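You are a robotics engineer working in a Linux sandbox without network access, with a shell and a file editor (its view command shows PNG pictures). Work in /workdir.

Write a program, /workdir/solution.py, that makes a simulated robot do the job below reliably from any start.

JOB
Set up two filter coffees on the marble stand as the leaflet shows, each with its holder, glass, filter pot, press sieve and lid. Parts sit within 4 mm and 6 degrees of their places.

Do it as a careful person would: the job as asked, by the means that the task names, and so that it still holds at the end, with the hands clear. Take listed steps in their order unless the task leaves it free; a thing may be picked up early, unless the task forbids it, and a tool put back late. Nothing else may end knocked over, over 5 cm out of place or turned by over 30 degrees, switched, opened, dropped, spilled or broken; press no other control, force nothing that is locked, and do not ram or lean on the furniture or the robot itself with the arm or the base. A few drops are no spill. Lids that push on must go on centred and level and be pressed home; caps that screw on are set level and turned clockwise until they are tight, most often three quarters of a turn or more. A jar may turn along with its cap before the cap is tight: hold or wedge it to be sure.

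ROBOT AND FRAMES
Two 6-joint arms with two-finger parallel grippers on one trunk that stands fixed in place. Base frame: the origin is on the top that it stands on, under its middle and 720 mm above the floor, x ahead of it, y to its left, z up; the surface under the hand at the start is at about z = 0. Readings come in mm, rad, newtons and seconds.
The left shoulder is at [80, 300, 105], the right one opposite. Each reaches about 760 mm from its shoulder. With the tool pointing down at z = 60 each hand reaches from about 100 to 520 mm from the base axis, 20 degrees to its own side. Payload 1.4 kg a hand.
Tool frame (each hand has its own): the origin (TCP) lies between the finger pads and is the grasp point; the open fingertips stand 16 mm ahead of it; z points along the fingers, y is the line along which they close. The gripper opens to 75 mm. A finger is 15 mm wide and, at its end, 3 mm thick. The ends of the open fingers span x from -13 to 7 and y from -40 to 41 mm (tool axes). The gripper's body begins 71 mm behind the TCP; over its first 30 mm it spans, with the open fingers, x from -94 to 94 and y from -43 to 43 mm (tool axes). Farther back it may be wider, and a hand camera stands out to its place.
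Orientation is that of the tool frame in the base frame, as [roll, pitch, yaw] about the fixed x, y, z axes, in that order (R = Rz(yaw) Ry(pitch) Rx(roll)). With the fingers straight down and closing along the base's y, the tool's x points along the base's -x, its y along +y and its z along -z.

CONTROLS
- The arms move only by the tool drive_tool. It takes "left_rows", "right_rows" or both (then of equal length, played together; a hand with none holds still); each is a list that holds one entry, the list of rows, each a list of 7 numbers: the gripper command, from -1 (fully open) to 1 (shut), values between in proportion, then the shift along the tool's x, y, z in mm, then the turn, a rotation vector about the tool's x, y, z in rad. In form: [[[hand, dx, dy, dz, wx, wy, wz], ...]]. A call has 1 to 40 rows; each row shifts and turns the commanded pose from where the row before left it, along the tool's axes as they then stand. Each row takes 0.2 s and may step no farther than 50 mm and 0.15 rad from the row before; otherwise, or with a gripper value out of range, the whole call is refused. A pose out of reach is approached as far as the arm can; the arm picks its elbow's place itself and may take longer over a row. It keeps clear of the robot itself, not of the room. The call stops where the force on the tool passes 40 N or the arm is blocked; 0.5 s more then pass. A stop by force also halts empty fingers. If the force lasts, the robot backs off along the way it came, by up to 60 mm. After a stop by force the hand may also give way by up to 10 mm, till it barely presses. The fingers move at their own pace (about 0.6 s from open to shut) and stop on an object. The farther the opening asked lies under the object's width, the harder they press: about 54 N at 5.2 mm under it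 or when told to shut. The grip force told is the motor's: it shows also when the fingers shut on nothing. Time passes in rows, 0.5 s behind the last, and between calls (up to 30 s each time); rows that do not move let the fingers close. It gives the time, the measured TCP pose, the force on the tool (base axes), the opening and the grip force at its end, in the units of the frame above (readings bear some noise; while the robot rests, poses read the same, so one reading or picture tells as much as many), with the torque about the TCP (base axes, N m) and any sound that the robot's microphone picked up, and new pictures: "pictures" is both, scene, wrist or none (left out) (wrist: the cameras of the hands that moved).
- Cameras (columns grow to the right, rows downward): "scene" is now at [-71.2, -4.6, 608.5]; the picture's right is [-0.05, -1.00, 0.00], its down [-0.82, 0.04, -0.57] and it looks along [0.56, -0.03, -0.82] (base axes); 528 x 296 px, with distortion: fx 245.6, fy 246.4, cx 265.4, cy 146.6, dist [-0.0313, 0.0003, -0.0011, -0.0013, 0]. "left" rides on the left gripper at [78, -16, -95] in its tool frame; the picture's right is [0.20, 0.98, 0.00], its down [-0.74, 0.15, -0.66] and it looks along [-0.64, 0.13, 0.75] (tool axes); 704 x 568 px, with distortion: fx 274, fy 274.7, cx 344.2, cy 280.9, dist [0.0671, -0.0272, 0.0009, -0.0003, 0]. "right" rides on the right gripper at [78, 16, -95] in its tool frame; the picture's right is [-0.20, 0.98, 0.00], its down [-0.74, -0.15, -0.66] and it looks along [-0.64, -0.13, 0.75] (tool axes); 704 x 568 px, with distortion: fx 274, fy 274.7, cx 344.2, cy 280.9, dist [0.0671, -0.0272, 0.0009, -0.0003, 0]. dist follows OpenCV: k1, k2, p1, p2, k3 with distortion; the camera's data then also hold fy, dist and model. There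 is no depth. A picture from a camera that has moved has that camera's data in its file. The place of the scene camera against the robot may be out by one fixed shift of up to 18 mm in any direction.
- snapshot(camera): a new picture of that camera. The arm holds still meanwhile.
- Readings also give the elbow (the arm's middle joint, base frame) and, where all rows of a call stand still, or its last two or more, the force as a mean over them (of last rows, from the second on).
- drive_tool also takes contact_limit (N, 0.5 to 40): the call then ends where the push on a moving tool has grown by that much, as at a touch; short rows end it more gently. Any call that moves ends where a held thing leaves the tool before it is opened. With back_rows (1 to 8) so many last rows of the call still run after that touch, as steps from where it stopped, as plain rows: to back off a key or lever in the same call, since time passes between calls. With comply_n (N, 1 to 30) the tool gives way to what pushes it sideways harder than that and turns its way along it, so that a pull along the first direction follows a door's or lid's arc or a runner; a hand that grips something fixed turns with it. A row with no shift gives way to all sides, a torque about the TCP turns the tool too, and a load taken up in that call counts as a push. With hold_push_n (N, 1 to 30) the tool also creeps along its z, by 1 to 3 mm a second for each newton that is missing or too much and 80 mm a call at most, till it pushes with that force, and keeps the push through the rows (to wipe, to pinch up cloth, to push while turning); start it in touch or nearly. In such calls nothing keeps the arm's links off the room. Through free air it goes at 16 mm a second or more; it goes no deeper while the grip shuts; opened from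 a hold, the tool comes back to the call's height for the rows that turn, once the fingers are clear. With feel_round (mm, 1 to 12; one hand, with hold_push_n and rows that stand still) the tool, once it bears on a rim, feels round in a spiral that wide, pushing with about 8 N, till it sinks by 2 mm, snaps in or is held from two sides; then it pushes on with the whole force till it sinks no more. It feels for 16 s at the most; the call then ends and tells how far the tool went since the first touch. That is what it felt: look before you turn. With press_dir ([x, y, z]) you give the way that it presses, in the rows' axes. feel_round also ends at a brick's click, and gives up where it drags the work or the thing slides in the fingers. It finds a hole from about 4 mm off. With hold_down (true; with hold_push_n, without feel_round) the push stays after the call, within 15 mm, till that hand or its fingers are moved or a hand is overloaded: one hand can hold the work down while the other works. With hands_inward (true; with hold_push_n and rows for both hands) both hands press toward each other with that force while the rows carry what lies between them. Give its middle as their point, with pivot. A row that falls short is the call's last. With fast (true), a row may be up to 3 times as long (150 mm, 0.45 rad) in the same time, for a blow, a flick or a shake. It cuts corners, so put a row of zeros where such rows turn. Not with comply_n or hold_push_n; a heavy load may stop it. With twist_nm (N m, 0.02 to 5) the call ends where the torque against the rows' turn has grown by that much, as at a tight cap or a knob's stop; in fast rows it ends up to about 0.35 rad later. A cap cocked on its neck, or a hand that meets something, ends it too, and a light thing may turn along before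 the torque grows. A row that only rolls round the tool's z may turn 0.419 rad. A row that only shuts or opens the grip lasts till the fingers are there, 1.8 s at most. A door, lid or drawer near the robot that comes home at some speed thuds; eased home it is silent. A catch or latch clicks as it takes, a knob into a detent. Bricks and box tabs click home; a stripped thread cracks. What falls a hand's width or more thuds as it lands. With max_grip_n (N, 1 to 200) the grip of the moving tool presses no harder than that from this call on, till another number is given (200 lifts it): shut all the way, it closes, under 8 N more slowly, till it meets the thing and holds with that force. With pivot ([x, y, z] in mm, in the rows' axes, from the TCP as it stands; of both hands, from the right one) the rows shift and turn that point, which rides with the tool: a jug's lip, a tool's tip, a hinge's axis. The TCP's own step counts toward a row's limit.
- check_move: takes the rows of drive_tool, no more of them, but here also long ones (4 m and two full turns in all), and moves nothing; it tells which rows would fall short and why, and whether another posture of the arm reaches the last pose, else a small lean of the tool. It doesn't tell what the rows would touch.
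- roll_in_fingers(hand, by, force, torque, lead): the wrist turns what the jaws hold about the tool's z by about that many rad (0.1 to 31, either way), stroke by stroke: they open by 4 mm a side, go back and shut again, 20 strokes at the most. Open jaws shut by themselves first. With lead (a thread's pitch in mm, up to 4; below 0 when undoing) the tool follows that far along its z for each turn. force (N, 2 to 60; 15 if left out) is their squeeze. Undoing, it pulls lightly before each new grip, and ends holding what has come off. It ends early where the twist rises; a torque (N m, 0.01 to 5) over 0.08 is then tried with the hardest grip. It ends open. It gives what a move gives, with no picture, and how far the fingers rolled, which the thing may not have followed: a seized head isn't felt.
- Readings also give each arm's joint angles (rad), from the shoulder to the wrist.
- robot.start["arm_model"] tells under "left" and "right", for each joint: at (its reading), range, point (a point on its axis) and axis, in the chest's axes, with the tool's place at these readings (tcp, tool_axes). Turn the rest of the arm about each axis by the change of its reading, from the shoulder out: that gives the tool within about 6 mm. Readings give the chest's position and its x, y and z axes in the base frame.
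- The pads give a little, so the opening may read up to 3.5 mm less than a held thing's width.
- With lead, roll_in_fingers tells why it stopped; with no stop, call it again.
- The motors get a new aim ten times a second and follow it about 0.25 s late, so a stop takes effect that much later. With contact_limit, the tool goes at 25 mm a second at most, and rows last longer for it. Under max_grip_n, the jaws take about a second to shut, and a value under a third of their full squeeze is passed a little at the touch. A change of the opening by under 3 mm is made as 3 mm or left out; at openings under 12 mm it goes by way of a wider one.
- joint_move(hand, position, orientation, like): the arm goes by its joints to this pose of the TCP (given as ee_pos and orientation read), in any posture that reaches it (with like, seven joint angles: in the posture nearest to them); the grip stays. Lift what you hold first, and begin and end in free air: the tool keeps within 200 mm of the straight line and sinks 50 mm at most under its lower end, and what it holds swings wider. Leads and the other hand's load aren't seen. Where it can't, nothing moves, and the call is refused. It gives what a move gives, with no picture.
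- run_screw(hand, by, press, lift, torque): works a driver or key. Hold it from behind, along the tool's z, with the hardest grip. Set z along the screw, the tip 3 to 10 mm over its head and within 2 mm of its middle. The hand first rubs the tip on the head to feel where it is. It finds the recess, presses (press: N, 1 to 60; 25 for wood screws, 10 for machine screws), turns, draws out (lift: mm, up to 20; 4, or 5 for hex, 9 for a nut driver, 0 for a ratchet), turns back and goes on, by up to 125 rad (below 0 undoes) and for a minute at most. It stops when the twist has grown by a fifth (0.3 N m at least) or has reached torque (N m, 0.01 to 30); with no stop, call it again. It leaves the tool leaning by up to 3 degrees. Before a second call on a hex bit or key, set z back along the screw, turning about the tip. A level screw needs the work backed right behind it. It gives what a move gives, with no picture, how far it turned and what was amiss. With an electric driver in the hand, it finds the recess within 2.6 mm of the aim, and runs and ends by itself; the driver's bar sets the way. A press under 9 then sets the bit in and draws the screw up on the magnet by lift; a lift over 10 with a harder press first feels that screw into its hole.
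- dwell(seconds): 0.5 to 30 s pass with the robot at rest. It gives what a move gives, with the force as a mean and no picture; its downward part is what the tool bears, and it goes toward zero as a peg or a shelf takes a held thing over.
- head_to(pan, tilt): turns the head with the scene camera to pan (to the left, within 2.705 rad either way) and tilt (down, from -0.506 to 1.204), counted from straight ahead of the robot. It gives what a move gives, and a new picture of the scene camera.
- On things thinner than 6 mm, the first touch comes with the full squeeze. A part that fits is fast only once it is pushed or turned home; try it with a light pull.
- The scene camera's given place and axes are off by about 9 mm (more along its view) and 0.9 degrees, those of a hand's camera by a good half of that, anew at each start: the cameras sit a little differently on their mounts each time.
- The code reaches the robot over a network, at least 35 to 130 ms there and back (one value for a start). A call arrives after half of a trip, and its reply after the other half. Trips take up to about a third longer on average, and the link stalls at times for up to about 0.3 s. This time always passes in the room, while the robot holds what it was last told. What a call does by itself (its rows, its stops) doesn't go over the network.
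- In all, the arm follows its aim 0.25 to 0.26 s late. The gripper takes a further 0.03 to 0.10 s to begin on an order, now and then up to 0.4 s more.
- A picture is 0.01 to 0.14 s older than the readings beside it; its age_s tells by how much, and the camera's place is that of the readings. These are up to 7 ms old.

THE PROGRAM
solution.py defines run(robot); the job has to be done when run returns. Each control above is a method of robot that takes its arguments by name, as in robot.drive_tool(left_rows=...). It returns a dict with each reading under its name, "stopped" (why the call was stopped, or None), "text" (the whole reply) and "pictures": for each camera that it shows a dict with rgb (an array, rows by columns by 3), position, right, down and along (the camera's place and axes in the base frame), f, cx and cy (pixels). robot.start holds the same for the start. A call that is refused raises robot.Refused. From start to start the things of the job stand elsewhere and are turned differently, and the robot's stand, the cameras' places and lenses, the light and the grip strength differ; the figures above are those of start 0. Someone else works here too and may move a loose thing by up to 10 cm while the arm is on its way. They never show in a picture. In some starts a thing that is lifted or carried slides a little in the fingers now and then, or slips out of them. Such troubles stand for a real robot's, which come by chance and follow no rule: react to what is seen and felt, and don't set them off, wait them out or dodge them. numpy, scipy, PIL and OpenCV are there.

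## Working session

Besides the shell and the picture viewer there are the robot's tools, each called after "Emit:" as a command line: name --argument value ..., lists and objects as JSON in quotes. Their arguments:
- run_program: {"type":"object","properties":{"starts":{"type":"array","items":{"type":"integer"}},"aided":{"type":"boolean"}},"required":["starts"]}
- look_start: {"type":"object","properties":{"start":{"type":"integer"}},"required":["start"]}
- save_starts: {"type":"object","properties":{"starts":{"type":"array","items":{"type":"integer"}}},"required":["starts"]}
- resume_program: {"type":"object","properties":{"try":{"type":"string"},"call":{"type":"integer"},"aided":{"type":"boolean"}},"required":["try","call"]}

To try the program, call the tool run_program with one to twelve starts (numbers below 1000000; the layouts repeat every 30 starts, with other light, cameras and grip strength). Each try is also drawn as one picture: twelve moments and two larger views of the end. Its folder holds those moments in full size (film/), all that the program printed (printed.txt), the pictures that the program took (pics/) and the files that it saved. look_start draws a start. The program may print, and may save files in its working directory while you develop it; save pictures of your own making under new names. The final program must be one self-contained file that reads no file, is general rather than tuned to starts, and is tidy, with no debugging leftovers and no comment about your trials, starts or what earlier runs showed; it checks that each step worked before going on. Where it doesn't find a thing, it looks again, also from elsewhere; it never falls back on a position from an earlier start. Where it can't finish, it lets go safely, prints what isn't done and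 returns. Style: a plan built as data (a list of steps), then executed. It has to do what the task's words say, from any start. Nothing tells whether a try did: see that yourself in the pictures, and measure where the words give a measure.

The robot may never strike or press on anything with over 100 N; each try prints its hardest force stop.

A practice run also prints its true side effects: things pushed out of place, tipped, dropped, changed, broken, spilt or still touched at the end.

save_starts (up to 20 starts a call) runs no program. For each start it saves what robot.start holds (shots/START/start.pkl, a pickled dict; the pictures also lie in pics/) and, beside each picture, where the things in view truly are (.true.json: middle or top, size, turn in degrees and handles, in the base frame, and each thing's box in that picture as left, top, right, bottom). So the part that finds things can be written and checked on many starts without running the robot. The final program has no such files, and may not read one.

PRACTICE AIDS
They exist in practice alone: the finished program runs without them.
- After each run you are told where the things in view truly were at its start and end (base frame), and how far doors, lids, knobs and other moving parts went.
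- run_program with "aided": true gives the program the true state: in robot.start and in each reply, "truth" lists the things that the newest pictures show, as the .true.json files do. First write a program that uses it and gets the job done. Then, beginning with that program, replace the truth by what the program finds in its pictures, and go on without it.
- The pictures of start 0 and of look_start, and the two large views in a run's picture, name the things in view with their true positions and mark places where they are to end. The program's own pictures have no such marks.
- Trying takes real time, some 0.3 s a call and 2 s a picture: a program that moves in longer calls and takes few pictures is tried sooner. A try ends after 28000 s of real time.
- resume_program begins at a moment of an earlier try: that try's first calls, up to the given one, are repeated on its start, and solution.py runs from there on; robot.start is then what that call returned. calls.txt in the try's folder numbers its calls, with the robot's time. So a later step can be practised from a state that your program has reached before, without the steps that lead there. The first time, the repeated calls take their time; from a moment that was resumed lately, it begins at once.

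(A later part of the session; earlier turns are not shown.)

```bash
cd /workdir && cat src/a_geom.py src/b_arm.py src/c_cam.py src/d_shapes.py
```

```text
import itertools
from contextlib import suppress
from copy import copy
from dataclasses import dataclass, replace
from functools import cached_property, lru_cache, partial

import cv2
import numpy as np
from scipy import ndimage
from scipy.linalg import block_diag
from scipy.sparse.csgraph import dijkstra
from scipy.spatial import ConvexHull
from scipy.spatial.transform import Rotation

HANDS = ("left", "right")
UP = np.array([0.0, 0.0, 1.0])
DEG = np.pi / 180


# ---------------------------------------------------------------- geometry

def unit(v):
    v = np.asarray(v, float)
    return v / np.maximum(np.linalg.norm(v, axis=-1, keepdims=True), 1e-12)


def dot(a, b):
    return np.sum(a * b, axis=-1)


def wrap(angle):
    return (angle + np.pi) % (2 * np.pi) - np.pi


def in_blocks(function, size, *arrays):
    """A function of the rows of some arrays, worked out a block at a time to spare memory."""
    return np.concatenate([function(*(array[first:first + size] for array in arrays))
                           for first in range(0, max(len(arrays[0]), 1), size)])


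def turn(vector):
    """Rotation matrix of a rotation vector."""
    return Rotation.from_rotvec(vector).as_matrix()


def turn_vector(matrix):
    return Rotation.from_matrix(matrix).as_rotvec()


def spin(axis, angle):
    """Rotation matrices about coordinate axis 0, 1 or 2, for any shape of angles."""
    angle = np.asarray(angle, float)
    i, j = (axis + 1) % 3, (axis + 2) % 3
    out = np.zeros(angle.shape + (3, 3))
    out[..., axis, axis] = 1
    out[..., i, i] = out[..., j, j] = np.cos(angle)
    out[..., j, i] = np.sin(angle)
    out[..., i, j] = -np.sin(angle)
    return out


def swing(a, b):
    """The smallest rotation that takes direction a to direction b."""
    normal = np.cross(a, b)
    return turn(unit(normal) * np.arctan2(np.linalg.norm(normal), a @ b))


def frame(rotation=np.eye(3), origin=(0, 0, 0)):
    """Homogeneous transforms from rotations and origins."""
    rotation, origin = np.asarray(rotation, float), np.asarray(origin, float)
    out = np.zeros(np.broadcast_shapes(rotation.shape[:-2], origin.shape[:-1]) + (4, 4))
    out[..., :3, :3] = rotation
    out[..., :3, 3] = origin
    out[..., 3, 3] = 1
    return out


def inverse(pose):
    back = np.swapaxes(pose[..., :3, :3], -1, -2)
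    return frame(back, -(back @ pose[..., :3, 3:])[..., 0])


def carry(pose, points):
    """Points (n, 3) moved by a pose or by a stack of poses."""
    return points @ np.swapaxes(pose[..., :3, :3], -1, -2) + pose[..., None, :3, 3]


def shifted(pose, by):
    return frame(pose[..., :3, :3], pose[..., :3, 3] + by)


def nudged(pose, step):
    """A pose shifted, and turned about its own origin, by six values in the base axes."""
    return frame(turn(step[3:]) @ pose[..., :3, :3], pose[..., :3, 3] + step[:3])


def strain(pose, home):
    """The six values that nudge home to pose."""
    return np.r_[pose[:3, 3] - home[:3, 3], turn_vector(pose[:3, :3] @ home[:3, :3].T)]


def tool_axes(heading, lean, roll=0.0):
    """Fingers down, leaning towards a heading, then rolled about themselves."""
    return spin(2, heading) @ spin(1, -np.asarray(lean)) @ np.diag([-1.0, 1.0, -1.0]) @ spin(2, roll)


def gap(a, b):
    """Distance and angle between two poses."""
    return (np.linalg.norm(a[:3, 3] - b[:3, 3]),
            np.linalg.norm(turn_vector(a[:3, :3].T @ b[:3, :3])))


def straight(a, b, step, angle=0.1):
    """Poses along the straight way from a to b, a left out."""
    distance, twist = gap(a, b)
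    share = np.linspace(0, 1, 2 + int(max(distance / step, twist / angle)))[1:, None]
    return frame(a[:3, :3] @ turn(share * turn_vector(a[:3, :3].T @ b[:3, :3])),
                 a[:3, 3] + share * (b[:3, 3] - a[:3, 3]))


# ---------------------------------------------------------------- the arms

JOINTS = [0, 1, 3, 4, 5, 6]
SQUARE_POSTURE = np.array([0, 0, np.pi / 2, 0, np.pi / 2, 0])
LINK_MASS = np.array([0.0, 1.3, 0.9, 0.45, 0.4, 0.7])
SAG = np.array([0.0, 0.04, 0.1, 0.15, 0.3, 0.0]) * DEG
BACKLASH = np.array([0.1, 0.0, 0.0, 0.0, 0.07, 0.05]) * DEG
ARM_USUAL = np.r_[np.zeros(16), -0.8 * DEG]     # the errors that Arm.adjust takes, and how much they vary
ARM_SPREAD = np.r_[np.array([1.5, 1, 1, 2.5, 2, 4]) * DEG, [4] * 3, [0.35 * DEG] * 3, 5, 5, 3, 0.3 * DEG, 0.5 * DEG]
OPEN = 75.0


class Arm:
    """One arm: its kinematics, the errors that calibration finds in them, and its present state."""

    def __init__(self, hand, start):
        model = start["arm_model"][hand]
        self.hand = hand
        self.side = 1 if hand == "left" else -1
        self.other = None                     # the robot's other arm
        self.limits = np.array(model["range"])[JOINTS]
        self.zero = np.array(model["at"])[JOINTS]
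        self.points = np.array(model["point"])[JOINTS] + start["chest position"]
        self.axes = unit(np.array(model["axis"])[JOINTS])
        self.tool = frame(Rotation.from_matrix(np.transpose(model["tool_axes"])).as_matrix(),
                          np.add(model["tcp"], start["chest position"]))
        self.footing = np.eye(4)
        self.tool, self.points, self.axes = self.chain(SQUARE_POSTURE)
        self.zero = SQUARE_POSTURE
        self.base = self.points[0]
        self.hub = carry(inverse(self.tool), np.array([[self.points[4, 0], self.base[1], self.points[3, 2]]]))
        self.given_mount = inverse(self.read_pose(start)) @ camera_pose(start["pictures"][hand])
        self.errors, self.spread = np.zeros(17), ARM_SPREAD.copy()
        self.mount = self.given_mount
        self.aim = self.read_pose(start)      # the pose last commanded
        self.bias = np.zeros(6)               # shift and turn added to commands to make up for friction
        self.slack = np.zeros(6)              # where each joint stands within its backlash
        self.motors = self.solve(self.aim)[0]
        self.opening = self.wanted_opening = OPEN
        self.load = None                      # the held thing, posed in the tool frame
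        self.step = None                      # the step that it was taken for
        self.hold = None                      # the way that it is held

    def read_pose(self, reply):
        return frame(Rotation.from_euler("xyz", reply[self.hand + "_orientation"]).as_matrix(),
                     reply[self.hand + "_ee_pos"])

    def note(self, reply):
        motors = self.solve(self.footing @ self.read_pose(reply))[0]
        self.slack = np.clip(self.slack + self.motors - motors, -BACKLASH, BACKLASH)
        self.motors = motors
        self.opening = reply[self.hand + "_grip_width"]

    @property
    def q(self):
        return self.true_joints(self.motors + self.slack)

    @property
    def pose(self):
        return self.chain(self.q)[0]

    @property
    def has_lost_load(self):
        return bool(self.load) and self.opening < self.hold.width - 8

    def chain(self, q):
        """Tool pose, joint points and joint axes for joint angles of shape (..., 6)."""
        q = np.asarray(q, float)
        pose = np.broadcast_to(self.footing, q.shape[:-1] + (4, 4))
        points, axes = [], []
        for i, (point, axis) in enumerate(zip(self.points, self.axes)):
            points.append(pose[..., :3, :3] @ point + pose[..., :3, 3])
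            axes.append(pose[..., :3, :3] @ axis)
            angle = (q[..., i] - self.zero[i])[..., None, None]
            cross = np.cross(np.eye(3), axis)
            step = np.eye(3) + np.sin(angle) * cross + (1 - np.cos(angle)) * (cross @ cross)
            pose = pose @ frame(step, point - step @ point)
        return pose @ self.tool, np.stack(points, -2), np.stack(axes, -2)

    def solve(self, pose):
        """Joint angles for tool poses, and how far (rad) they stay from their limits and from singular postures."""
        pose = inverse(self.footing) @ pose
        shoulder, elbow, wrist, hub = self.points[1:5] - self.base
        centre = carry(pose, self.hub)[..., 0, :] - self.base
        radius, heading = np.hypot(centre[..., 0], centre[..., 1]), np.arctan2(centre[..., 1], centre[..., 0])
        local = spin(2, -heading) @ pose[..., :3, :3]
        pitch = np.arctan2(-local[..., 2, 2], local[..., 0, 2])
        pitch = np.where(pitch < -np.pi / 2, pitch + 2 * np.pi, pitch)
        yaw = np.arcsin(np.clip(local[..., 1, 2], -1, 1))
        rest = spin(2, -yaw) @ spin(1, -pitch) @ local
        roll = np.arctan2(rest[..., 2, 1], rest[..., 1, 1])
        out = radius - (hub - wrist)[0] * np.cos(pitch) - shoulder[0]
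        high = centre[..., 2] + (hub - wrist)[0] * np.sin(pitch) - shoulder[2]
        upper, lower = np.linalg.norm(elbow - shoulder), np.linalg.norm(wrist - elbow)
        span = np.hypot(out, high)
        bend = (span ** 2 - upper ** 2 - lower ** 2) / (2 * upper * lower)
        inner = np.arccos(np.clip(bend, -1, 1))
        lift = np.arctan2(out, high) - np.arctan2(lower * np.sin(inner), upper + lower * np.cos(inner))
        fold = inner - np.arctan2((wrist - elbow)[0], (wrist - elbow)[2])
        q = self.zero + np.stack([heading, lift, fold, pitch - lift - fold, yaw, roll], -1) * self.signs()
        spare = np.minimum(q - self.limits[:, 0], self.limits[:, 1] - q).min(-1)
        return q, np.min([spare, np.where(bend < 1, inner - 0.25, -bend), (radius - 42) / 150], 0)

    def signs(self):
        return np.sign(self.axes[np.arange(6), [2, 1, 1, 1, 2, 0]])

    def sag(self, q):
        """How far the links hang below what the motors read."""
        tool, points, axes = self.chain(q)
        ends = np.concatenate([points[..., 1:, :], tool[..., None, :3, 3]], -2)
        weight = LINK_MASS * 9.81e-3
        moment = np.cumsum((weight[:, None] * (points + ends) / 2)[..., ::-1, :], -2)[..., ::-1, :]
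        lever = moment - np.cumsum(weight[::-1])[::-1, None] * points
        return SAG * dot(axes, np.cross(lever, -UP))

    def true_joints(self, motors):
        return motors + self.errors[:6] + self.sag(motors)

    def command(self, q):
        """The tool pose that the robot has to be told to reach these true joint angles."""
        return inverse(self.footing) @ nudged(self.chain(q - self.errors[:6] - self.sag(q))[0], self.bias)

    def adjust(self, errors):
        """Takes joint offsets, shift and turn of the camera, shift and tilt of the footing."""
        self.errors = errors
        self.mount = frame(turn(errors[9:12]) @ self.given_mount[:3, :3], self.given_mount[:3, 3] + errors[6:9])
        self.footing = frame(turn([*errors[15:17], 0]), self.base + errors[12:15]) @ frame(origin=-self.base)

    def camera_slopes(self, q):
        """How the camera shifts and turns with each of the values that adjust takes."""
        tool, points, axes = self.chain(q)
        eye = (tool @ self.mount)[:3, 3]
        slopes = np.zeros((6, 17))
        slopes[:, :6] = np.vstack([np.cross(axes, eye - points).T, axes.T])
        slopes[:3, 6:9] = slopes[3:, 9:12] = tool[:3, :3]
        slopes[:3, 12:15] = np.eye(3)
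        slopes[:, 15:] = np.vstack([np.cross(np.eye(3), eye - points[0]).T, np.eye(3)])[:, :2]
        return slopes


# ---------------------------------------------------------------- cameras and their calibration

GRIPPER_OUTLINE = np.array([[265, 195], [300, 230], [290, 390], [385, 390], [395, 220], [445, 215],
                            [640, 440], [560, 568], [140, 568], [55, 360]])


def camera_pose(picture):
    axes = np.column_stack([picture["right"], picture["down"], picture["along"]])
    return frame(Rotation.from_matrix(axes).as_matrix(), picture["position"])


def contrast_across(tensor, normals):
    """How clearly a picture changes along a normal, and not along the edge."""
    xx, xy, yy = np.moveaxis(tensor, -1, 0)
    nx, ny = normals[..., 0], normals[..., 1]
    across = np.maximum(xx * nx * nx + 2 * xy * nx * ny + yy * ny * ny, 0)
    return np.maximum(np.sqrt(across) - 1.5 * np.sqrt(np.maximum(xx + yy - across, 0)), 0)


def saturate(contrast, half=0.04):
    return contrast ** 2 / (contrast ** 2 + half ** 2)


class View:
    """One picture with its lens and the place it was taken from."""

    def __init__(self, picture, arm):
        self.rgb = np.ascontiguousarray(picture["rgb"])
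        self.focal = np.array([picture["f"], picture["fy"]])
        self.centre = np.array([picture["cx"], picture["cy"]])
        self.dist = np.array(picture["dist"], float)
        self.arm, self.motors, self.opening = arm, arm.motors + arm.slack, arm.opening
        self.other_motors, self.other_opening = arm.other.motors + arm.other.slack, arm.other.opening
        self.play = np.zeros(6)               # joint errors of this picture alone
        self.update()

    @property
    def tones(self):
        """Log brightness, warmth (red over blue) and greenness."""
        red, green, blue = cv2.split(np.log(self.rgb.astype(np.float32) + 15))
        return cv2.merge([0.3 * red + 0.5 * green + 0.2 * blue, red - blue, green - (red + blue) / 2])

    @property
    @lru_cache(7)
    def tensor(self):
        """The products xx, xy, yy of the colour gradient."""
        tones = cv2.GaussianBlur(self.tones, (0, 0), 0.6)
        dx, dy = (cv2.Scharr(tones, cv2.CV_32F, i, 1 - i) / 32 for i in (1, 0))
        return cv2.merge([cv2.transform(a * b, np.ones((1, 3))) for a, b in ((dx, dx), (dx, dy), (dy, dy))])

    @property
    @lru_cache(6)
    def edge_maps(self):
        """For eight edge directions: how much an edge near each pixel stands out from its surroundings."""
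        maps = np.empty((8, *self.rgb.shape[:2]), np.int8)
        for k in range(8):
            normal = np.float32([-np.sin(k * np.pi / 8), np.cos(k * np.pi / 8)])
            near = cv2.dilate(saturate(contrast_across(self.tensor, normal), 0.06), np.ones((3, 3)))
            maps[k] = 127 * (cv2.GaussianBlur(near, (0, 0), 1.2) - 0.7 * cv2.blur(near, (21, 21)))
        return maps

    def update(self):
        self.tool, self.joints, _ = self.arm.chain(self.arm.true_joints(self.motors) + self.play)
        self.pose = self.tool @ self.arm.mount
        self.__dict__.pop("robot", None)

    @cached_property
    def robot(self):
        """Face planes of both grippers' pieces, and balls for the rest of the robot."""
        other = self.arm.other
        tool, joints, _ = other.chain(other.true_joints(self.other_motors))
        bodies = ([carry(self.tool, body) for body in gripper_bodies(self.opening)]
                  + [carry(tool, body) for body in gripper_bodies(self.other_opening)[:-1]])
        balls = [link_balls(self.joints, 0, 3, 42), link_balls(joints, 0, 4, 42),
                 placed_balls(tool, BODY_BALLS * (1, other.side, 1, 1))]
        return [ConvexHull(body).equations - (0, 0, 0, 1.2) for body in bodies], np.vstack(balls)

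    def shows(self, points, margin=4):
        """Which points (n, 3) lie in the picture and not behind the robot."""
        pixels = self.project(points)
        seen = np.all((pixels > margin) & (pixels < np.array(self.rgb.shape[1::-1]) - margin), -1)
< truncated lines 342-361 >
...1 * (r2 + 2 * y * y)], -1)
        return np.where((r2 < 3.2)[..., None], bent * self.focal + self.centre, -1e4)

    def rays(self, pixels):
        """Unit rays of pixels (n, 2) in the camera's axes."""
        lens = np.array([[self.focal[0], 0, self.centre[0]], [0, self.focal[1], self.centre[1]], [0, 0, 1]])
        flat = cv2.undistortPointsIter(np.asarray(pixels, float).reshape(-1, 1, 2), lens, self.dist,
                                       None, None, (3, 30, 1e-9)).reshape(-1, 2)
        return unit(np.column_stack([flat, np.ones(len(flat))]))

    @cached_property
    def features(self):
        """The room's distinct spots: their rays, the sideways steps that give size and turn, their descriptors."""
        outline = (GRIPPER_OUTLINE - (344, 281)) * (self.arm.side, 1) * self.focal / 274 + self.centre
        mask = np.full(self.rgb.shape[:2], 255, np.uint8)
        cv2.fillPoly(mask, [outline.astype(np.int32)], 0)
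        sift = cv2.SIFT_create(2000, contrastThreshold=0.012, enable_precise_upscale=True)
        spots, codes = sift.detectAndCompute(cv2.cvtColor(self.rgb, cv2.COLOR_RGB2GRAY), mask)
        if len(spots) < 2:
            return np.eye(3), np.eye(3), np.ones((3, 128), np.uint8)
        pixels = np.array([spot.pt for spot in spots])
        steps = np.array([spot.size * spin(2, spot.angle * DEG)[:2, 0] for spot in spots])
        rays = self.rays(pixels)
        return rays, self.rays(pixels + steps) - rays, codes.astype(np.uint8)

    def spots_along(self, line):
        """For each spot: how far round and along a line through the camera it lies, and its size and turn."""
        rays, steps = (vectors @ self.pose[:3, :3].T for vectors in self.features[:2])
        normals = np.cross(line, rays)
        first = unit(np.cross(line, UP + 1e-6))
        return (normals @ first + 1j * normals @ np.cross(line, first), rays @ line,
                (dot(steps, normals) + 1j * dot(steps, np.cross(normals, rays))) / dot(normals, normals))


def likeness(codes_a, codes_b):
    """0 to 1 for each pair of descriptors."""
    a, b = (np.sqrt(codes / codes.sum(1, np.float32, keepdims=True)) for codes in (codes_a, codes_b))
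    return a @ b.T


def match_views(views, band):
    """Pairs of views with the rays of the spots that both show, if these meet within a band (rad)."""
    pairs = []
    for a, b in itertools.combinations(range(len(views)), 2):
        (rays_a, _, codes_a), (rays_b, _, codes_b) = views[a].features, views[b].features
        line = unit(views[b].pose[:3, 3] - views[a].pose[:3, 3])
        (round_a, along_a, form_a), (round_b, along_b, form_b) = views[a].spots_along(line), views[b].spots_along(line)
        alike = likeness(codes_a, codes_b)
        i, j = np.nonzero(alike > 0.88)
        fits = ((np.abs(np.angle(round_a[i] / round_b[j])) * np.minimum(abs(round_a[i]), abs(round_b[j])) < band)
                & (along_a[i] > along_b[j] - band) & (np.abs(np.log(form_a[i] / form_b[j])) < 0.6))
        i, j = i[fits], j[fits]
        unlike = 1.001 - alike[i, j]
        rivals = [np.bincount(k, unlike ** -4.0)[k] for k in (i, j)]
        good = unlike ** -4.0 > 0.8 * (rivals[0] + rivals[1] - unlike ** -4.0 + 0.1 ** -4)
        if good.sum() >= 6:
            pairs.append((a, b, rays_a[i[good]], rays_b[j[good]]))
    return pairs


def match_terms(a, b, rays_a, rays_b, tolerance):
    """Normal equations for shifts and turns of two cameras that make their matched rays meet."""
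    u, v = rays_a @ a.pose[:3, :3].T, rays_b @ b.pose[:3, :3].T
    line = b.pose[:3, 3] - a.pose[:3, 3]
    t, plane = unit(line), np.cross(u, v)
    scale = a.focal[0] / np.sqrt(2.02 - (u @ t) ** 2 - (v @ t) ** 2)
    miss = plane @ t * scale
    sideways = (plane - np.outer(plane @ t, t)) / np.linalg.norm(line)
    slope = scale[:, None] * np.hstack([-sideways, np.cross(u, np.cross(v, t)),
                                        sideways, np.cross(v, np.cross(t, u))])
    weight = 0.5 / tolerance ** 2 / (1 + (miss / tolerance) ** 2) ** 2
    return slope.T @ (slope * weight[:, None]), -slope.T @ (weight * miss)
# ---------------------------------------------------------------- shapes (mm, origin under the middle)

def spaced(a, b, pitch):
    """Points along a segment, with its direction at each."""
    a, b = np.asarray(a, float), np.asarray(b, float)
    count = max(2, int(round(np.linalg.norm(b - a) / pitch)))
    share = (np.arange(count)[:, None] + 0.5) / count
    return a + share * (b - a), np.tile(unit(b - a), (count, 1))


def circle(radius, height, pitch):
    """Points round a level circle, with its direction at each."""
    angle = np.linspace(0, 2 * np.pi, max(10, int(2 * np.pi * radius / pitch)), endpoint=False)
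    out = np.column_stack([np.cos(angle), np.sin(angle), 0 * angle])
    return radius * out + height * UP, np.cross(UP, out)


def flanks(points, along, eye, radius, weight):
    """The outlines of a round wire, given its middle line; a wire without thickness is one edge."""
    side = radius * unit(np.cross(along, eye - points))
    return [(points + sign * side, along, weight) for sign in (1, -1)[:1 + bool(radius)]]


def stack_edges(pieces):
    """Joins (points, directions, weight) pieces."""
    return (np.vstack([piece[0] for piece in pieces]), np.vstack([piece[1] for piece in pieces]),
            np.repeat([piece[2] for piece in pieces], [len(piece[0]) for piece in pieces]))


def behind_hull(faces, eye, points):
    """Which points a convex body, given by its face planes, hides from the eye."""
    start = points @ faces[:, :3].T + faces[:, 3]
    rate = (eye - points) @ faces[:, :3].T
    cut = -start / np.where(np.abs(rate) < 1e-9, 1e-9, rate)
    return np.where(rate < 0, cut, 0).max(1).clip(0) < np.where(rate >= 0, cut, 1).min(1).clip(max=1)


@dataclass(frozen=True)
class Round:
    """A turned part. All outlines are (radius, height) pairs."""
    name: str
    solid: tuple            # its section, from the axis below to the axis above
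    rings: tuple            # (radius, height, rounding, weight) of the circles that show as edges
    walls: tuple            # (lower end, upper end, weight) of the walls whose outline shows
    drums: tuple            # (outer, inner radius, lower, upper height) of tubes that enclose it
    plain: float            # the fit score from which it counts as seen
    wire: tuple = ()        # the handle's middle line, in the x-z plane; slots in the wall go with it
    clear: bool = False     # whether its far side shows through

    @property
    def radius(self):
        return max(r for r, _ in self.solid)

    @property
    def height(self):
        return max(z for _, z in self.solid)

    @cached_property
    def blocks(self):
        handle = [(38, 0, 31, 9, 0, 17, 2.5, 0)] if self.wire else []
        return np.array([(0, 0, (z0 + z1) / 2, 0, 0, (z1 - z0) / 2, r, bore) for r, bore, z0, z1 in self.drums] + handle)

    @cached_property
    def balls(self):
        """Small balls (x, y, z, radius) that outline it."""
        rims = [circle(r - 3, z, 14)[0] for r, _, z0, z1 in self.drums
                for z in np.linspace(z0 + 2, z1 - 2, 2 + int((z1 - z0) / 30))]
        points = np.vstack(rims + [[(x, 0, z)] for x, z in self.wire])
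        return np.column_stack([points, np.full(len(points), 3.0)])

    def edges(self, eye, pitch):
        pieces = [piece for r, z, rounding, weight in self.rings
                  for piece in flanks(*circle(r, z, pitch), eye, rounding, weight)]
        away, bearing = np.hypot(eye[0], eye[1]), np.arctan2(eye[1], eye[0])
        for (r0, z0), (r1, z1), weight in self.walls:
            graze = (r0 + (r1 - r0) / (z1 - z0) * (eye[2] - z0)) / max(away, 1e-6)
            for sign in (-1, 1):
                out = spin(2, bearing + sign * np.arccos(np.clip(graze, -1, 1)))[:, 0]
                pieces.append((*spaced(r0 * out + z0 * UP, r1 * out + z1 * UP, pitch), weight * (abs(graze) < 0.95)))
        for (x0, z0), (x1, z1) in zip(self.wire, self.wire[1:]):
            pieces += flanks(*spaced((x0, 0, z0), (x1, 0, z1), pitch), eye, WIRE_RADIUS, 1.0)
        if self.wire:
            radius, width, low, high = SLOT
            corners = [(radius, side * width / 2, z) for side, z in ((-1, low), (1, low), (1, high), (-1, high))]
            slots = frame(spin(2, SLOT_ANGLES[np.cos(SLOT_ANGLES - bearing) * away > radius + 0.3 * away]))
            for a, b in zip(corners, np.roll(corners, -1, 0)):
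                pieces.append((*(carry(slots, v).reshape(-1, 3) for v in spaced(a, b, 1.2 * pitch)), 0.7))
        return stack_edges(pieces)

    def hides(self, eye, points):
        section = np.array(self.solid, float)
        r0, z0 = section[:-1].T
        rise = np.diff(section[:, 1])
        rise = np.where(np.abs(rise) < 0.02, 0.02, rise)
        flare = np.diff(section[:, 0]) / rise
        way = unit(eye - points)
        here = r0 + flare * (points[:, 2:] - z0)
        growth = flare * way[:, 2:]
        a = dot(way[:, :2], way[:, :2])[:, None] - growth ** 2
        b = dot(way[:, :2], points[:, :2])[:, None] - here * growth
        c = dot(points[:, :2], points[:, :2])[:, None] - here ** 2
        root = np.sqrt(np.maximum(b * b - a * c, 0))
        hidden = np.zeros(len(points), bool)
        for sign in (-1, 1):
            reach = (sign * root - b) / np.where(np.abs(a) < 1e-9, 1e-9, a)
            share = (points[:, 2:] + reach * way[:, 2:] - z0) / rise
            hidden |= ((root > 0) & (reach > 0) & (share > 0) & (share < 1)).any(1)
        return hidden


@dataclass(frozen=True)
class Slab:
    """A flat box, perhaps with round sockets in its top."""
    name: str
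    size: tuple
    sockets: tuple = ()
    depth: float = 0.0      # how much room under it is taken as well
    tone: tuple = ()        # the mix of brightness, warmth and greenness in which it exceeds the table
    plain = 0.55
    clear = False

    @property
    def height(self):
        return self.size[2]

    @cached_property
    def blocks(self):
        x, y, z = np.array(self.size) / 2
        return np.array([(0, 0, z - self.depth / 2, x, y, z + self.depth / 2, 0, 0)])

    def corners(self, height):
        return np.array([[-1, -1, 0], [1, -1, 0], [1, 1, 0], [-1, 1, 0]]) * self.size / 2 + height * UP

    def edges(self, eye, pitch):
        pieces = []
        for height in (0, self.size[2]):
            corners = self.corners(height)
            pieces += [(*spaced(a, b, 1.5 * pitch), 1.0) for a, b in zip(corners, np.roll(corners, -1, 0))]
        for x in self.sockets:
            for height in (self.size[2], SOCKET_FLOOR):
                points, along = circle(SOCKET_RADIUS, height, pitch)
                exit_point = points + (eye - points) * ((self.size[2] - height) / (eye[2] - height))
                seen = np.hypot(exit_point[:, 0] + x * (self.size[2] - height) / (height - eye[2]),
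                                exit_point[:, 1]) < SOCKET_RADIUS + 0.01
                pieces.append((points[seen] + (x, 0, 0), along[seen], 1.0))
        return stack_edges(pieces)

    def hides(self, eye, points):
        half = np.array(self.size) / 2
        faces = np.column_stack([np.vstack([np.eye(3), -np.eye(3)]), -np.r_[half[:2], 2 * half[2], half[:2], 0]])
        hidden = behind_hull(faces, eye, points)
        top = points + (eye - points) * ((self.size[2] - points[:, 2:]) / (eye[2] - points[:, 2:]))
        for x in self.sockets:
            hidden &= np.hypot(top[:, 0] - x, top[:, 1]) > SOCKET_RADIUS
        return hidden


WIRE_RADIUS = 1.8
SLOT, SLOT_ANGLES = (29.8, 3.8, 14.8, 27), np.arange(0, 360, 20) * DEG    # radius, width, lower and upper end
SOCKET_RADIUS, SOCKET_FLOOR = 30.8, 8.0
STAND = Slab("stand", (220, 110, 16.5), (-56, 56), tone=(-1, -1, 0))
BOARD = Slab("board", (280, 240, 10), tone=(1, -0.5, 0))
LEAFLET = Slab("leaflet", (297, 420, 3), depth=150, tone=(1, -1, 0))
HOLDER = Round("holder",
               solid=((0, 0), (28.5, 0), (29.1, 4), (29.1, 34.8), (27.2, 34.8), (27.2, 4), (0, 4)),
               rings=((28.3, 34.3, 1.7, 1), (30, 4.8, 0, 0.7), (29.2, 0.6, 0, 0.7)),
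               walls=(((29.4, 5), (29.8, 33), 0.7),),
               drums=((29.8, 0, 0, 36),), plain=0.5,
               wire=((30.2, 15.5), (47.7, 23), (48.8, 44.5), (42.8, 46.8), (36.5, 44.7), (30.7, 34.5)))
GLASS = Round("glass",
              solid=((0, 0), (24, 0), (25.3, 38), (29, 68), (29, 80), (26.5, 80), (21.8, 8), (0, 8)),
              rings=((29.1, 79.5, 0, 1), (29, 77, 0, 1), (23.7, 0.3, 0, 0.5), (21.8, 8, 0, 0.7)),
              walls=(((24.7, 2), (25.4, 36), 1), ((26, 42), (29, 66), 1), ((29, 68), (29, 76), 1)),
              drums=((25.5, 0, 0, 40), (29, 0, 40, 80)), plain=0.42, clear=True)
POT = Round("pot",
            solid=((0, 0), (23.7, 0), (23.7, 8.3), (32.2, 8.3), (32.2, 9.8), (28.3, 11.5), (28.3, 57.3), (26.2, 57.3),
                   (26.2, 22), (0, 22)),
            rings=((25.7, 58, 0, 1), (28.4, 57.3, 0, 0.7), (29.3, 51, 0, 0.6), (32.7, 10.6, 0, 1), (32.3, 8, 0, 0.6),
                   (28.9, 12.6, 0, 0.5), (24, 0.8, 0, 0.5)),
            walls=(((28.7, 13), (29, 55), 0.7),),
            drums=((24.5, 0, 0, 22), (32.5, 0, 7, 11), (29, 25.7, 11, 58)), plain=0.52)
SIEVE = Round("sieve",
              solid=((0, 0), (23.9, 0), (24.3, 3.4), (2.4, 3.4), (2.4, 20.5), (6.3, 20.5), (6.3, 32.5), (5.4, 33.6), (0, 33.6)),
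              rings=((24.8, 3.9, 0, 1), (23.9, 0.1, 0, 0.6), (6.2, 34.1, 0, 1), (7.1, 33.3, 0, 0.7), (6.8, 20.8, 0, 1)),
              walls=(((6.7, 21), (6.9, 32), 1), ((2.7, 5), (2.7, 20), 0.7)),
              drums=((24.5, 0, 0, 4), (6.5, 0, 4, 34)), plain=0.5)
LID = Round("lid",
            solid=((0, 7), (21.5, 7), (21.5, 0), (23.7, 0), (23.7, 7.5), (29.5, 7.5), (29.5, 8.7), (6.3, 15.5), (7, 30.5),
                   (5.3, 31.6), (0, 31.6)),
            rings=((30.1, 9.4, 0, 1), (5.8, 32.3, 0, 1), (6.4, 16.9, 0, 1), (24.2, 0.8, 0, 0.6)),
            walls=(((7.4, 19), (7.6, 30), 1),),
            drums=((24.5, 0, 0, 7), (30, 0, 7, 11), (7.5, 0, 11, 32)), plain=0.52)
PARTS = (HOLDER, GLASS, POT, SIEVE, LID)

FINGER = np.array([[-5, 0, 15], [6, 0, 15], [-5, 3, 15], [6, 3, 15], [-57, 0, -57], [8, 0, -57],
                   [-25, 8, -15], [8, 8, -15]])
FINGER_ROOT = np.array([[-25, 0, -15], [8, 0, -15], [-25, 8, -15], [8, 8, -15], [8, 23, -50], [-57, 23, -50],
                        *itertools.product((-93, 8), (0, 23), (-58, -70))])
FINGER_OUTLINE = (((-38.25, 0.72, -27.12), (-6.68, 0.09, 13.65)), ((6.77, 2.91, 11.88), (6.96, 6.88, -11.05)),
                  ((6.97, 7.62, -13.76), (7.12, 21.92, -48.08)))     # the edges that the hand's own camera sees
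PALM = np.array(list(itertools.product((-94, 10), (-50, 50), (-200, -69))))


def gripper_bodies(opening):
    """Corner points of the convex pieces of the gripper, in the tool frame."""
    return [(body + (0, opening / 2, 0)) * (1, side, 1) for side in (-1, 1) for body in (FINGER, FINGER_ROOT)] + [PALM]
```

```bash
cd /workdir && cat src/i_plan.py
```

```text
# ---------------------------------------------------------------- choosing grasps and viewpoints

@dataclass(frozen=True)
class Hold:
    """A way to hold a part."""
    height: float           # the place on its axis that the pads take
    depth: float            # how far ahead of the TCP that place lies
    width: float            # its width there
    opening: float          # the fingers' opening before and after


USUAL_HOLD = {HOLDER: Hold(30, 0, 58, OPEN), GLASS: Hold(60, 0, 56, OPEN), POT: Hold(42, 0, 57, OPEN),
              SIEVE: Hold(27.5, 8, 13, 28), LID: Hold(26, 8, 15, 44)}
SLIM_HOLD = {HOLDER: Hold(30, 4, 58, 67), GLASS: Hold(28, 0, 50, 62), POT: Hold(48, 4, 57, 66),
             SIEVE: Hold(27.5, 11, 13, 23), LID: Hold(26, 11, 15, 26)}       # to get a part out of a tight spot


@dataclass(frozen=True)
class Seat:
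    """Where a part belongs."""
    base: object            # the shape it goes on
    height: float           # its height over the base's origin when home
    insertion: float        # how far it goes down from the base's rim
    play: float             # how far it can sit off the base's middle
    near_enough: float      # the share of the allowed misfit that is left without another try


SEATS = {HOLDER: Seat(STAND, SOCKET_FLOOR, STAND.height - SOCKET_FLOOR, 0, 0.6),
         GLASS: Seat(HOLDER, 4, 32, 1.6, 0.58),
         POT: Seat(GLASS, 72, 8, 1.8, 0.6),
         SIEVE: Seat(POT, 22, 36, 1, 0.75),
         LID: Seat(POT, 51, 7, 1.2, 0.75)}
LEANS = np.arange(-180, 180, 10) * DEG
HEADINGS = np.arange(0, 360, 10) * DEG
BACK_OFF = 70.0
HOVER = 22.0


def backed(pose, distance):
    return shifted(pose, -distance * pose[..., :3, 2])


@lru_cache(None)
def grasps(hold):
    """Tool poses (lean, heading) in a part's frame."""
    return backed(frame(tool_axes(HEADINGS, LEANS[:, None]), hold.height * UP), hold.depth)


def gripped(shape, hold, pose):
    """A part at a pose in the tool frame, as the closing pads centre it and turn it square to them."""
    point = carry(pose, hold.height * UP[None])[0] * (1, 0, 1)
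    axes = swing(pose[:3, 2], unit(pose[:3, 2] * (1, 0, 1))) @ pose[:3, :3]
    return Thing(shape, frame(axes, point - hold.height * axes[:, 2]))


def leeway_in_hand(arm, slide):
    """A held part may slide along the pads (mm) and turn about the line between them, but hardly otherwise."""
    axis = (arm.pose @ arm.load.pose)[:3, 2]
    side = unit(np.cross(arm.pose[:3, 1], axis))
    axes = np.column_stack([side, np.cross(axis, side), axis])
    return leeway((slide, 1.5, slide), (1.2, 2 * slide, 4), axes, -arm.hold.height * axis)


def tool_for(arm, goal):
    """The tool pose nearest to the present one that puts the held part at a goal."""
    if not arm.load.shape.wire:
        held = arm.pose @ arm.load.pose
        goal = frame(swing(held[:3, 2], goal[:3, 2]) @ held[:3, :3], goal[:3, 3])
    return goal @ inverse(arm.load.pose)


def ease(arm, hold, tools, part, things, rise, grace=0):
    """0 to 1: how freely a hand comes to tool poses at a part, and rises from there with it.

    A grace (mm, and hundredths of a rad) lowers the demands, for a way that has been begun."""
    stages = np.stack([tools, backed(tools, 0.5 * BACK_OFF), backed(tools, BACK_OFF), shifted(tools, rise * UP)], -3)
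    q, spare = arm.solve(stages)
    value = np.interp(spare.min(-1) + grace / 100, (0.02, 0.06, 0.15, 0.4), (0, 0.4, 0.85, 1))
    fit = value > 0
    near = [thing for thing in things if thing_gap([thing], np.array([[*part.middle, 0]])) < 330]
    space = Space(arm, near, arm_balls(arm.other, posture(arm.other, *PARKED)), hold.opening)
    value[fit] *= np.interp(space.room(q[fit]).min(-1) + grace, (1, 3, 8, 20), (0, 0.5, 0.9, 1))
    value[fit] *= thing_gap([part], placed_balls(tools[fit], hand_balls(arm, hold.opening))) + grace > 0.5
    return value


def best_grasp(shape, here, there):
    """The worth and the (arm, lean, heading) of the best grasp that is easy at both ends of a move."""
    worth = 1 - 0.2 * np.abs(LEANS[:, None] - 10 * DEG)
    if shape.wire:
        worth = worth * np.interp(np.abs(np.sin(HEADINGS)), (0, 0.55, 0.8, 0.81), (1, 0.95, 0.6, 0))
    else:
        there = there.max(-1, keepdims=True)
    worth = worth * np.minimum(here, there) * (0.9 + 0.1 * np.maximum(here, there))
    return worth.max(), np.unravel_index(worth.argmax(), worth.shape)


def stopover_poses(part, things, arms, rng, count):
    """Poses, clear of everything, in which a part could be set down at about so many spots."""
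    spots = area_grid(20, ((140, 500), (-560, 560))).reshape(-1, 2)
    balls = np.column_stack([spots, np.broadcast_to((5, 0), spots.shape)])[:, None]
    boards = [thing for thing in things if thing.shape is BOARD]
    edge = thing_gap(boards, balls)
    inner = np.max([(np.array(BOARD.size[:2]) / 2 - np.abs(carry(inverse(board.pose), balls[:, 0, :3])[:, :2])).min(1)
                    for board in boards], 0)
    room = thing_gap([thing for thing in things if thing.shape is not BOARD], balls + (0, 0, 15, 0))
    reach = np.min([np.linalg.norm(spots - arm.base[:2], axis=1) for arm in arms], 0)
    ways = rests(part.shape)
    ways = ways[:1] + [way for way in ways[1:-1][-1:] if part.tilt > 0.6 and part.shape is not SIEVE and part.shape is not LID]
    poses = []
    for tilt, height in ways:
        needed = np.hypot(part.shape.radius, part.shape.height / 2 * np.sin(tilt)) + 12 * bool(part.shape.wire)
        worth = np.minimum(room, 100) - 0.15 * np.abs(reach - 300) - 0.05 * np.linalg.norm(spots - part.middle[:2], axis=1)
        worth[(room < needed + 18) | (np.maximum(edge, inner) < needed + 5)] = -np.inf
        for _ in range(count if tilt or part.shape.wire else 2 * count):
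            best = worth.argmax()
            if np.isfinite(worth[best]):
                middle = np.array([*spots[best], height + BOARD.height * (inner[best] > 0)])
                yaws = rng.uniform(0, 1) + np.arange(0, 360, 45) * DEG if tilt or part.shape.wire else [0]
                poses += [frame(spin(2, yaw) @ spin(1, tilt), middle) @ frame(origin=-part.shape.height / 2 * UP)
                          for yaw in yaws]
            worth[np.linalg.norm(spots - spots[best], axis=1) < 70] = -np.inf
    return poses


def plan_move(part, hold, goal, things, arms, shunned):
    """The first move of the best way to bring a part to its goal, or just aside: arm, hold, grasp and end.

    Where no grasp suits both ends, the way leads over one or two stopovers. Grasps near the
    shunned (arm, tool pose) pairs count for less."""
    shape, tools = part.shape, grasps(hold)

    def eases(pose, rise):
        return np.array([ease(arm, hold, pose @ tools, Thing(shape, pose), things, rise) for arm in arms])

    here = eases(part.pose, 25)
    there = np.ones_like(here) if goal is None else eases(goal, SEATS[shape].insertion + HOVER)
    for arm, tool in shunned:
        alike = np.einsum("ij,...ij->...", tool[:3, :3], (part.pose @ tools)[..., :3, :3]) > 2.8
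        here[arms.index(arm)] *= np.where(alike, 0.5, 0.9)
    worth, grasp = best_grasp(shape, here, there * (goal is not None))
    ways = [(worth, grasp, goal)]
    if worth < 0.35:
        poses = stopover_poses(part, things, arms, np.random.default_rng(len(shunned)), 6)
        stops = [eases(pose, 25) for pose in poses]
        last = [best_grasp(shape, stop, there)[0] for stop in stops]
        for pose, stop, direct in zip(poses, stops, last):
            worth, grasp = best_grasp(shape, here, stop)
            onward = direct if direct > 0.5 or not worth else max(
                0.6 * min(best_grasp(shape, stop, further)[0], final) for further, final in zip(stops, last))
            ways.append((0.6 * min(worth, max(direct, onward)) + 0.01 * worth * onward, grasp, pose))
    worth, (k, lean, heading), pose = max(ways, key=lambda way: way[0])
    say(f'   plan {worth:.2f} {arms[k].hand} lean {LEANS[lean]/DEG:.0f} tilt {part.tilt/DEG:.0f}', 'direct' if pose is goal else f'stopover {pose[:3,3]} {pose[:3,2]}')  #dev
    return (arms[k], hold, tools[lean, heading], pose) if worth > 0 else None


def viewpoints(space, point, distances, across=None):
    """Postures, best first, from which an arm's camera sees a point, if possible square to a line of sight."""
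    arm = space.arm
    axes = tool_axes(HEADINGS[:, None, None], np.arange(0, 70, 10)[:, None] * DEG, np.array([-40, 0, 40]) * DEG)
    sight = unit([-0.33, 0.08 * arm.side, 0.94])
    tools = np.concatenate([frame(axes, point - axes @ (arm.mount[:3, 3] + distance * sight)).reshape(-1, 4, 4)
                            for distance in distances])
    q, spare = arm.solve(tools)
    q, spare, eyes = q[spare > 0.08], spare[spare > 0.08], (tools @ arm.mount)[spare > 0.08, :3, 3]
    ways, distance = unit(eyes - point), np.linalg.norm(eyes - point, axis=1)
    line = point + ways[:, None] * np.linspace(60, distance, 10).T[..., None]
    line = np.concatenate([line, np.full(line.shape[:2] + (1,), 12.0)], -1)
    clear = thing_gap(space.things, line)
    if space.other is not None:
        clear = np.minimum(clear, in_blocks(partial(ball_gap, b=space.other), 200, line))
    worth = np.minimum(spare, 0.3) + clear.clip(-25, 8) / 20 - distance / 250
    if across is not None:
        worth -= 1.5 * (ways @ unit(across)) ** 2 + np.abs(ways[:, 2] - 0.5)
    room = space.room(q)
    return q[room > 14][np.argsort(-(worth + np.minimum(room, 30) / 60)[room > 14])]
```

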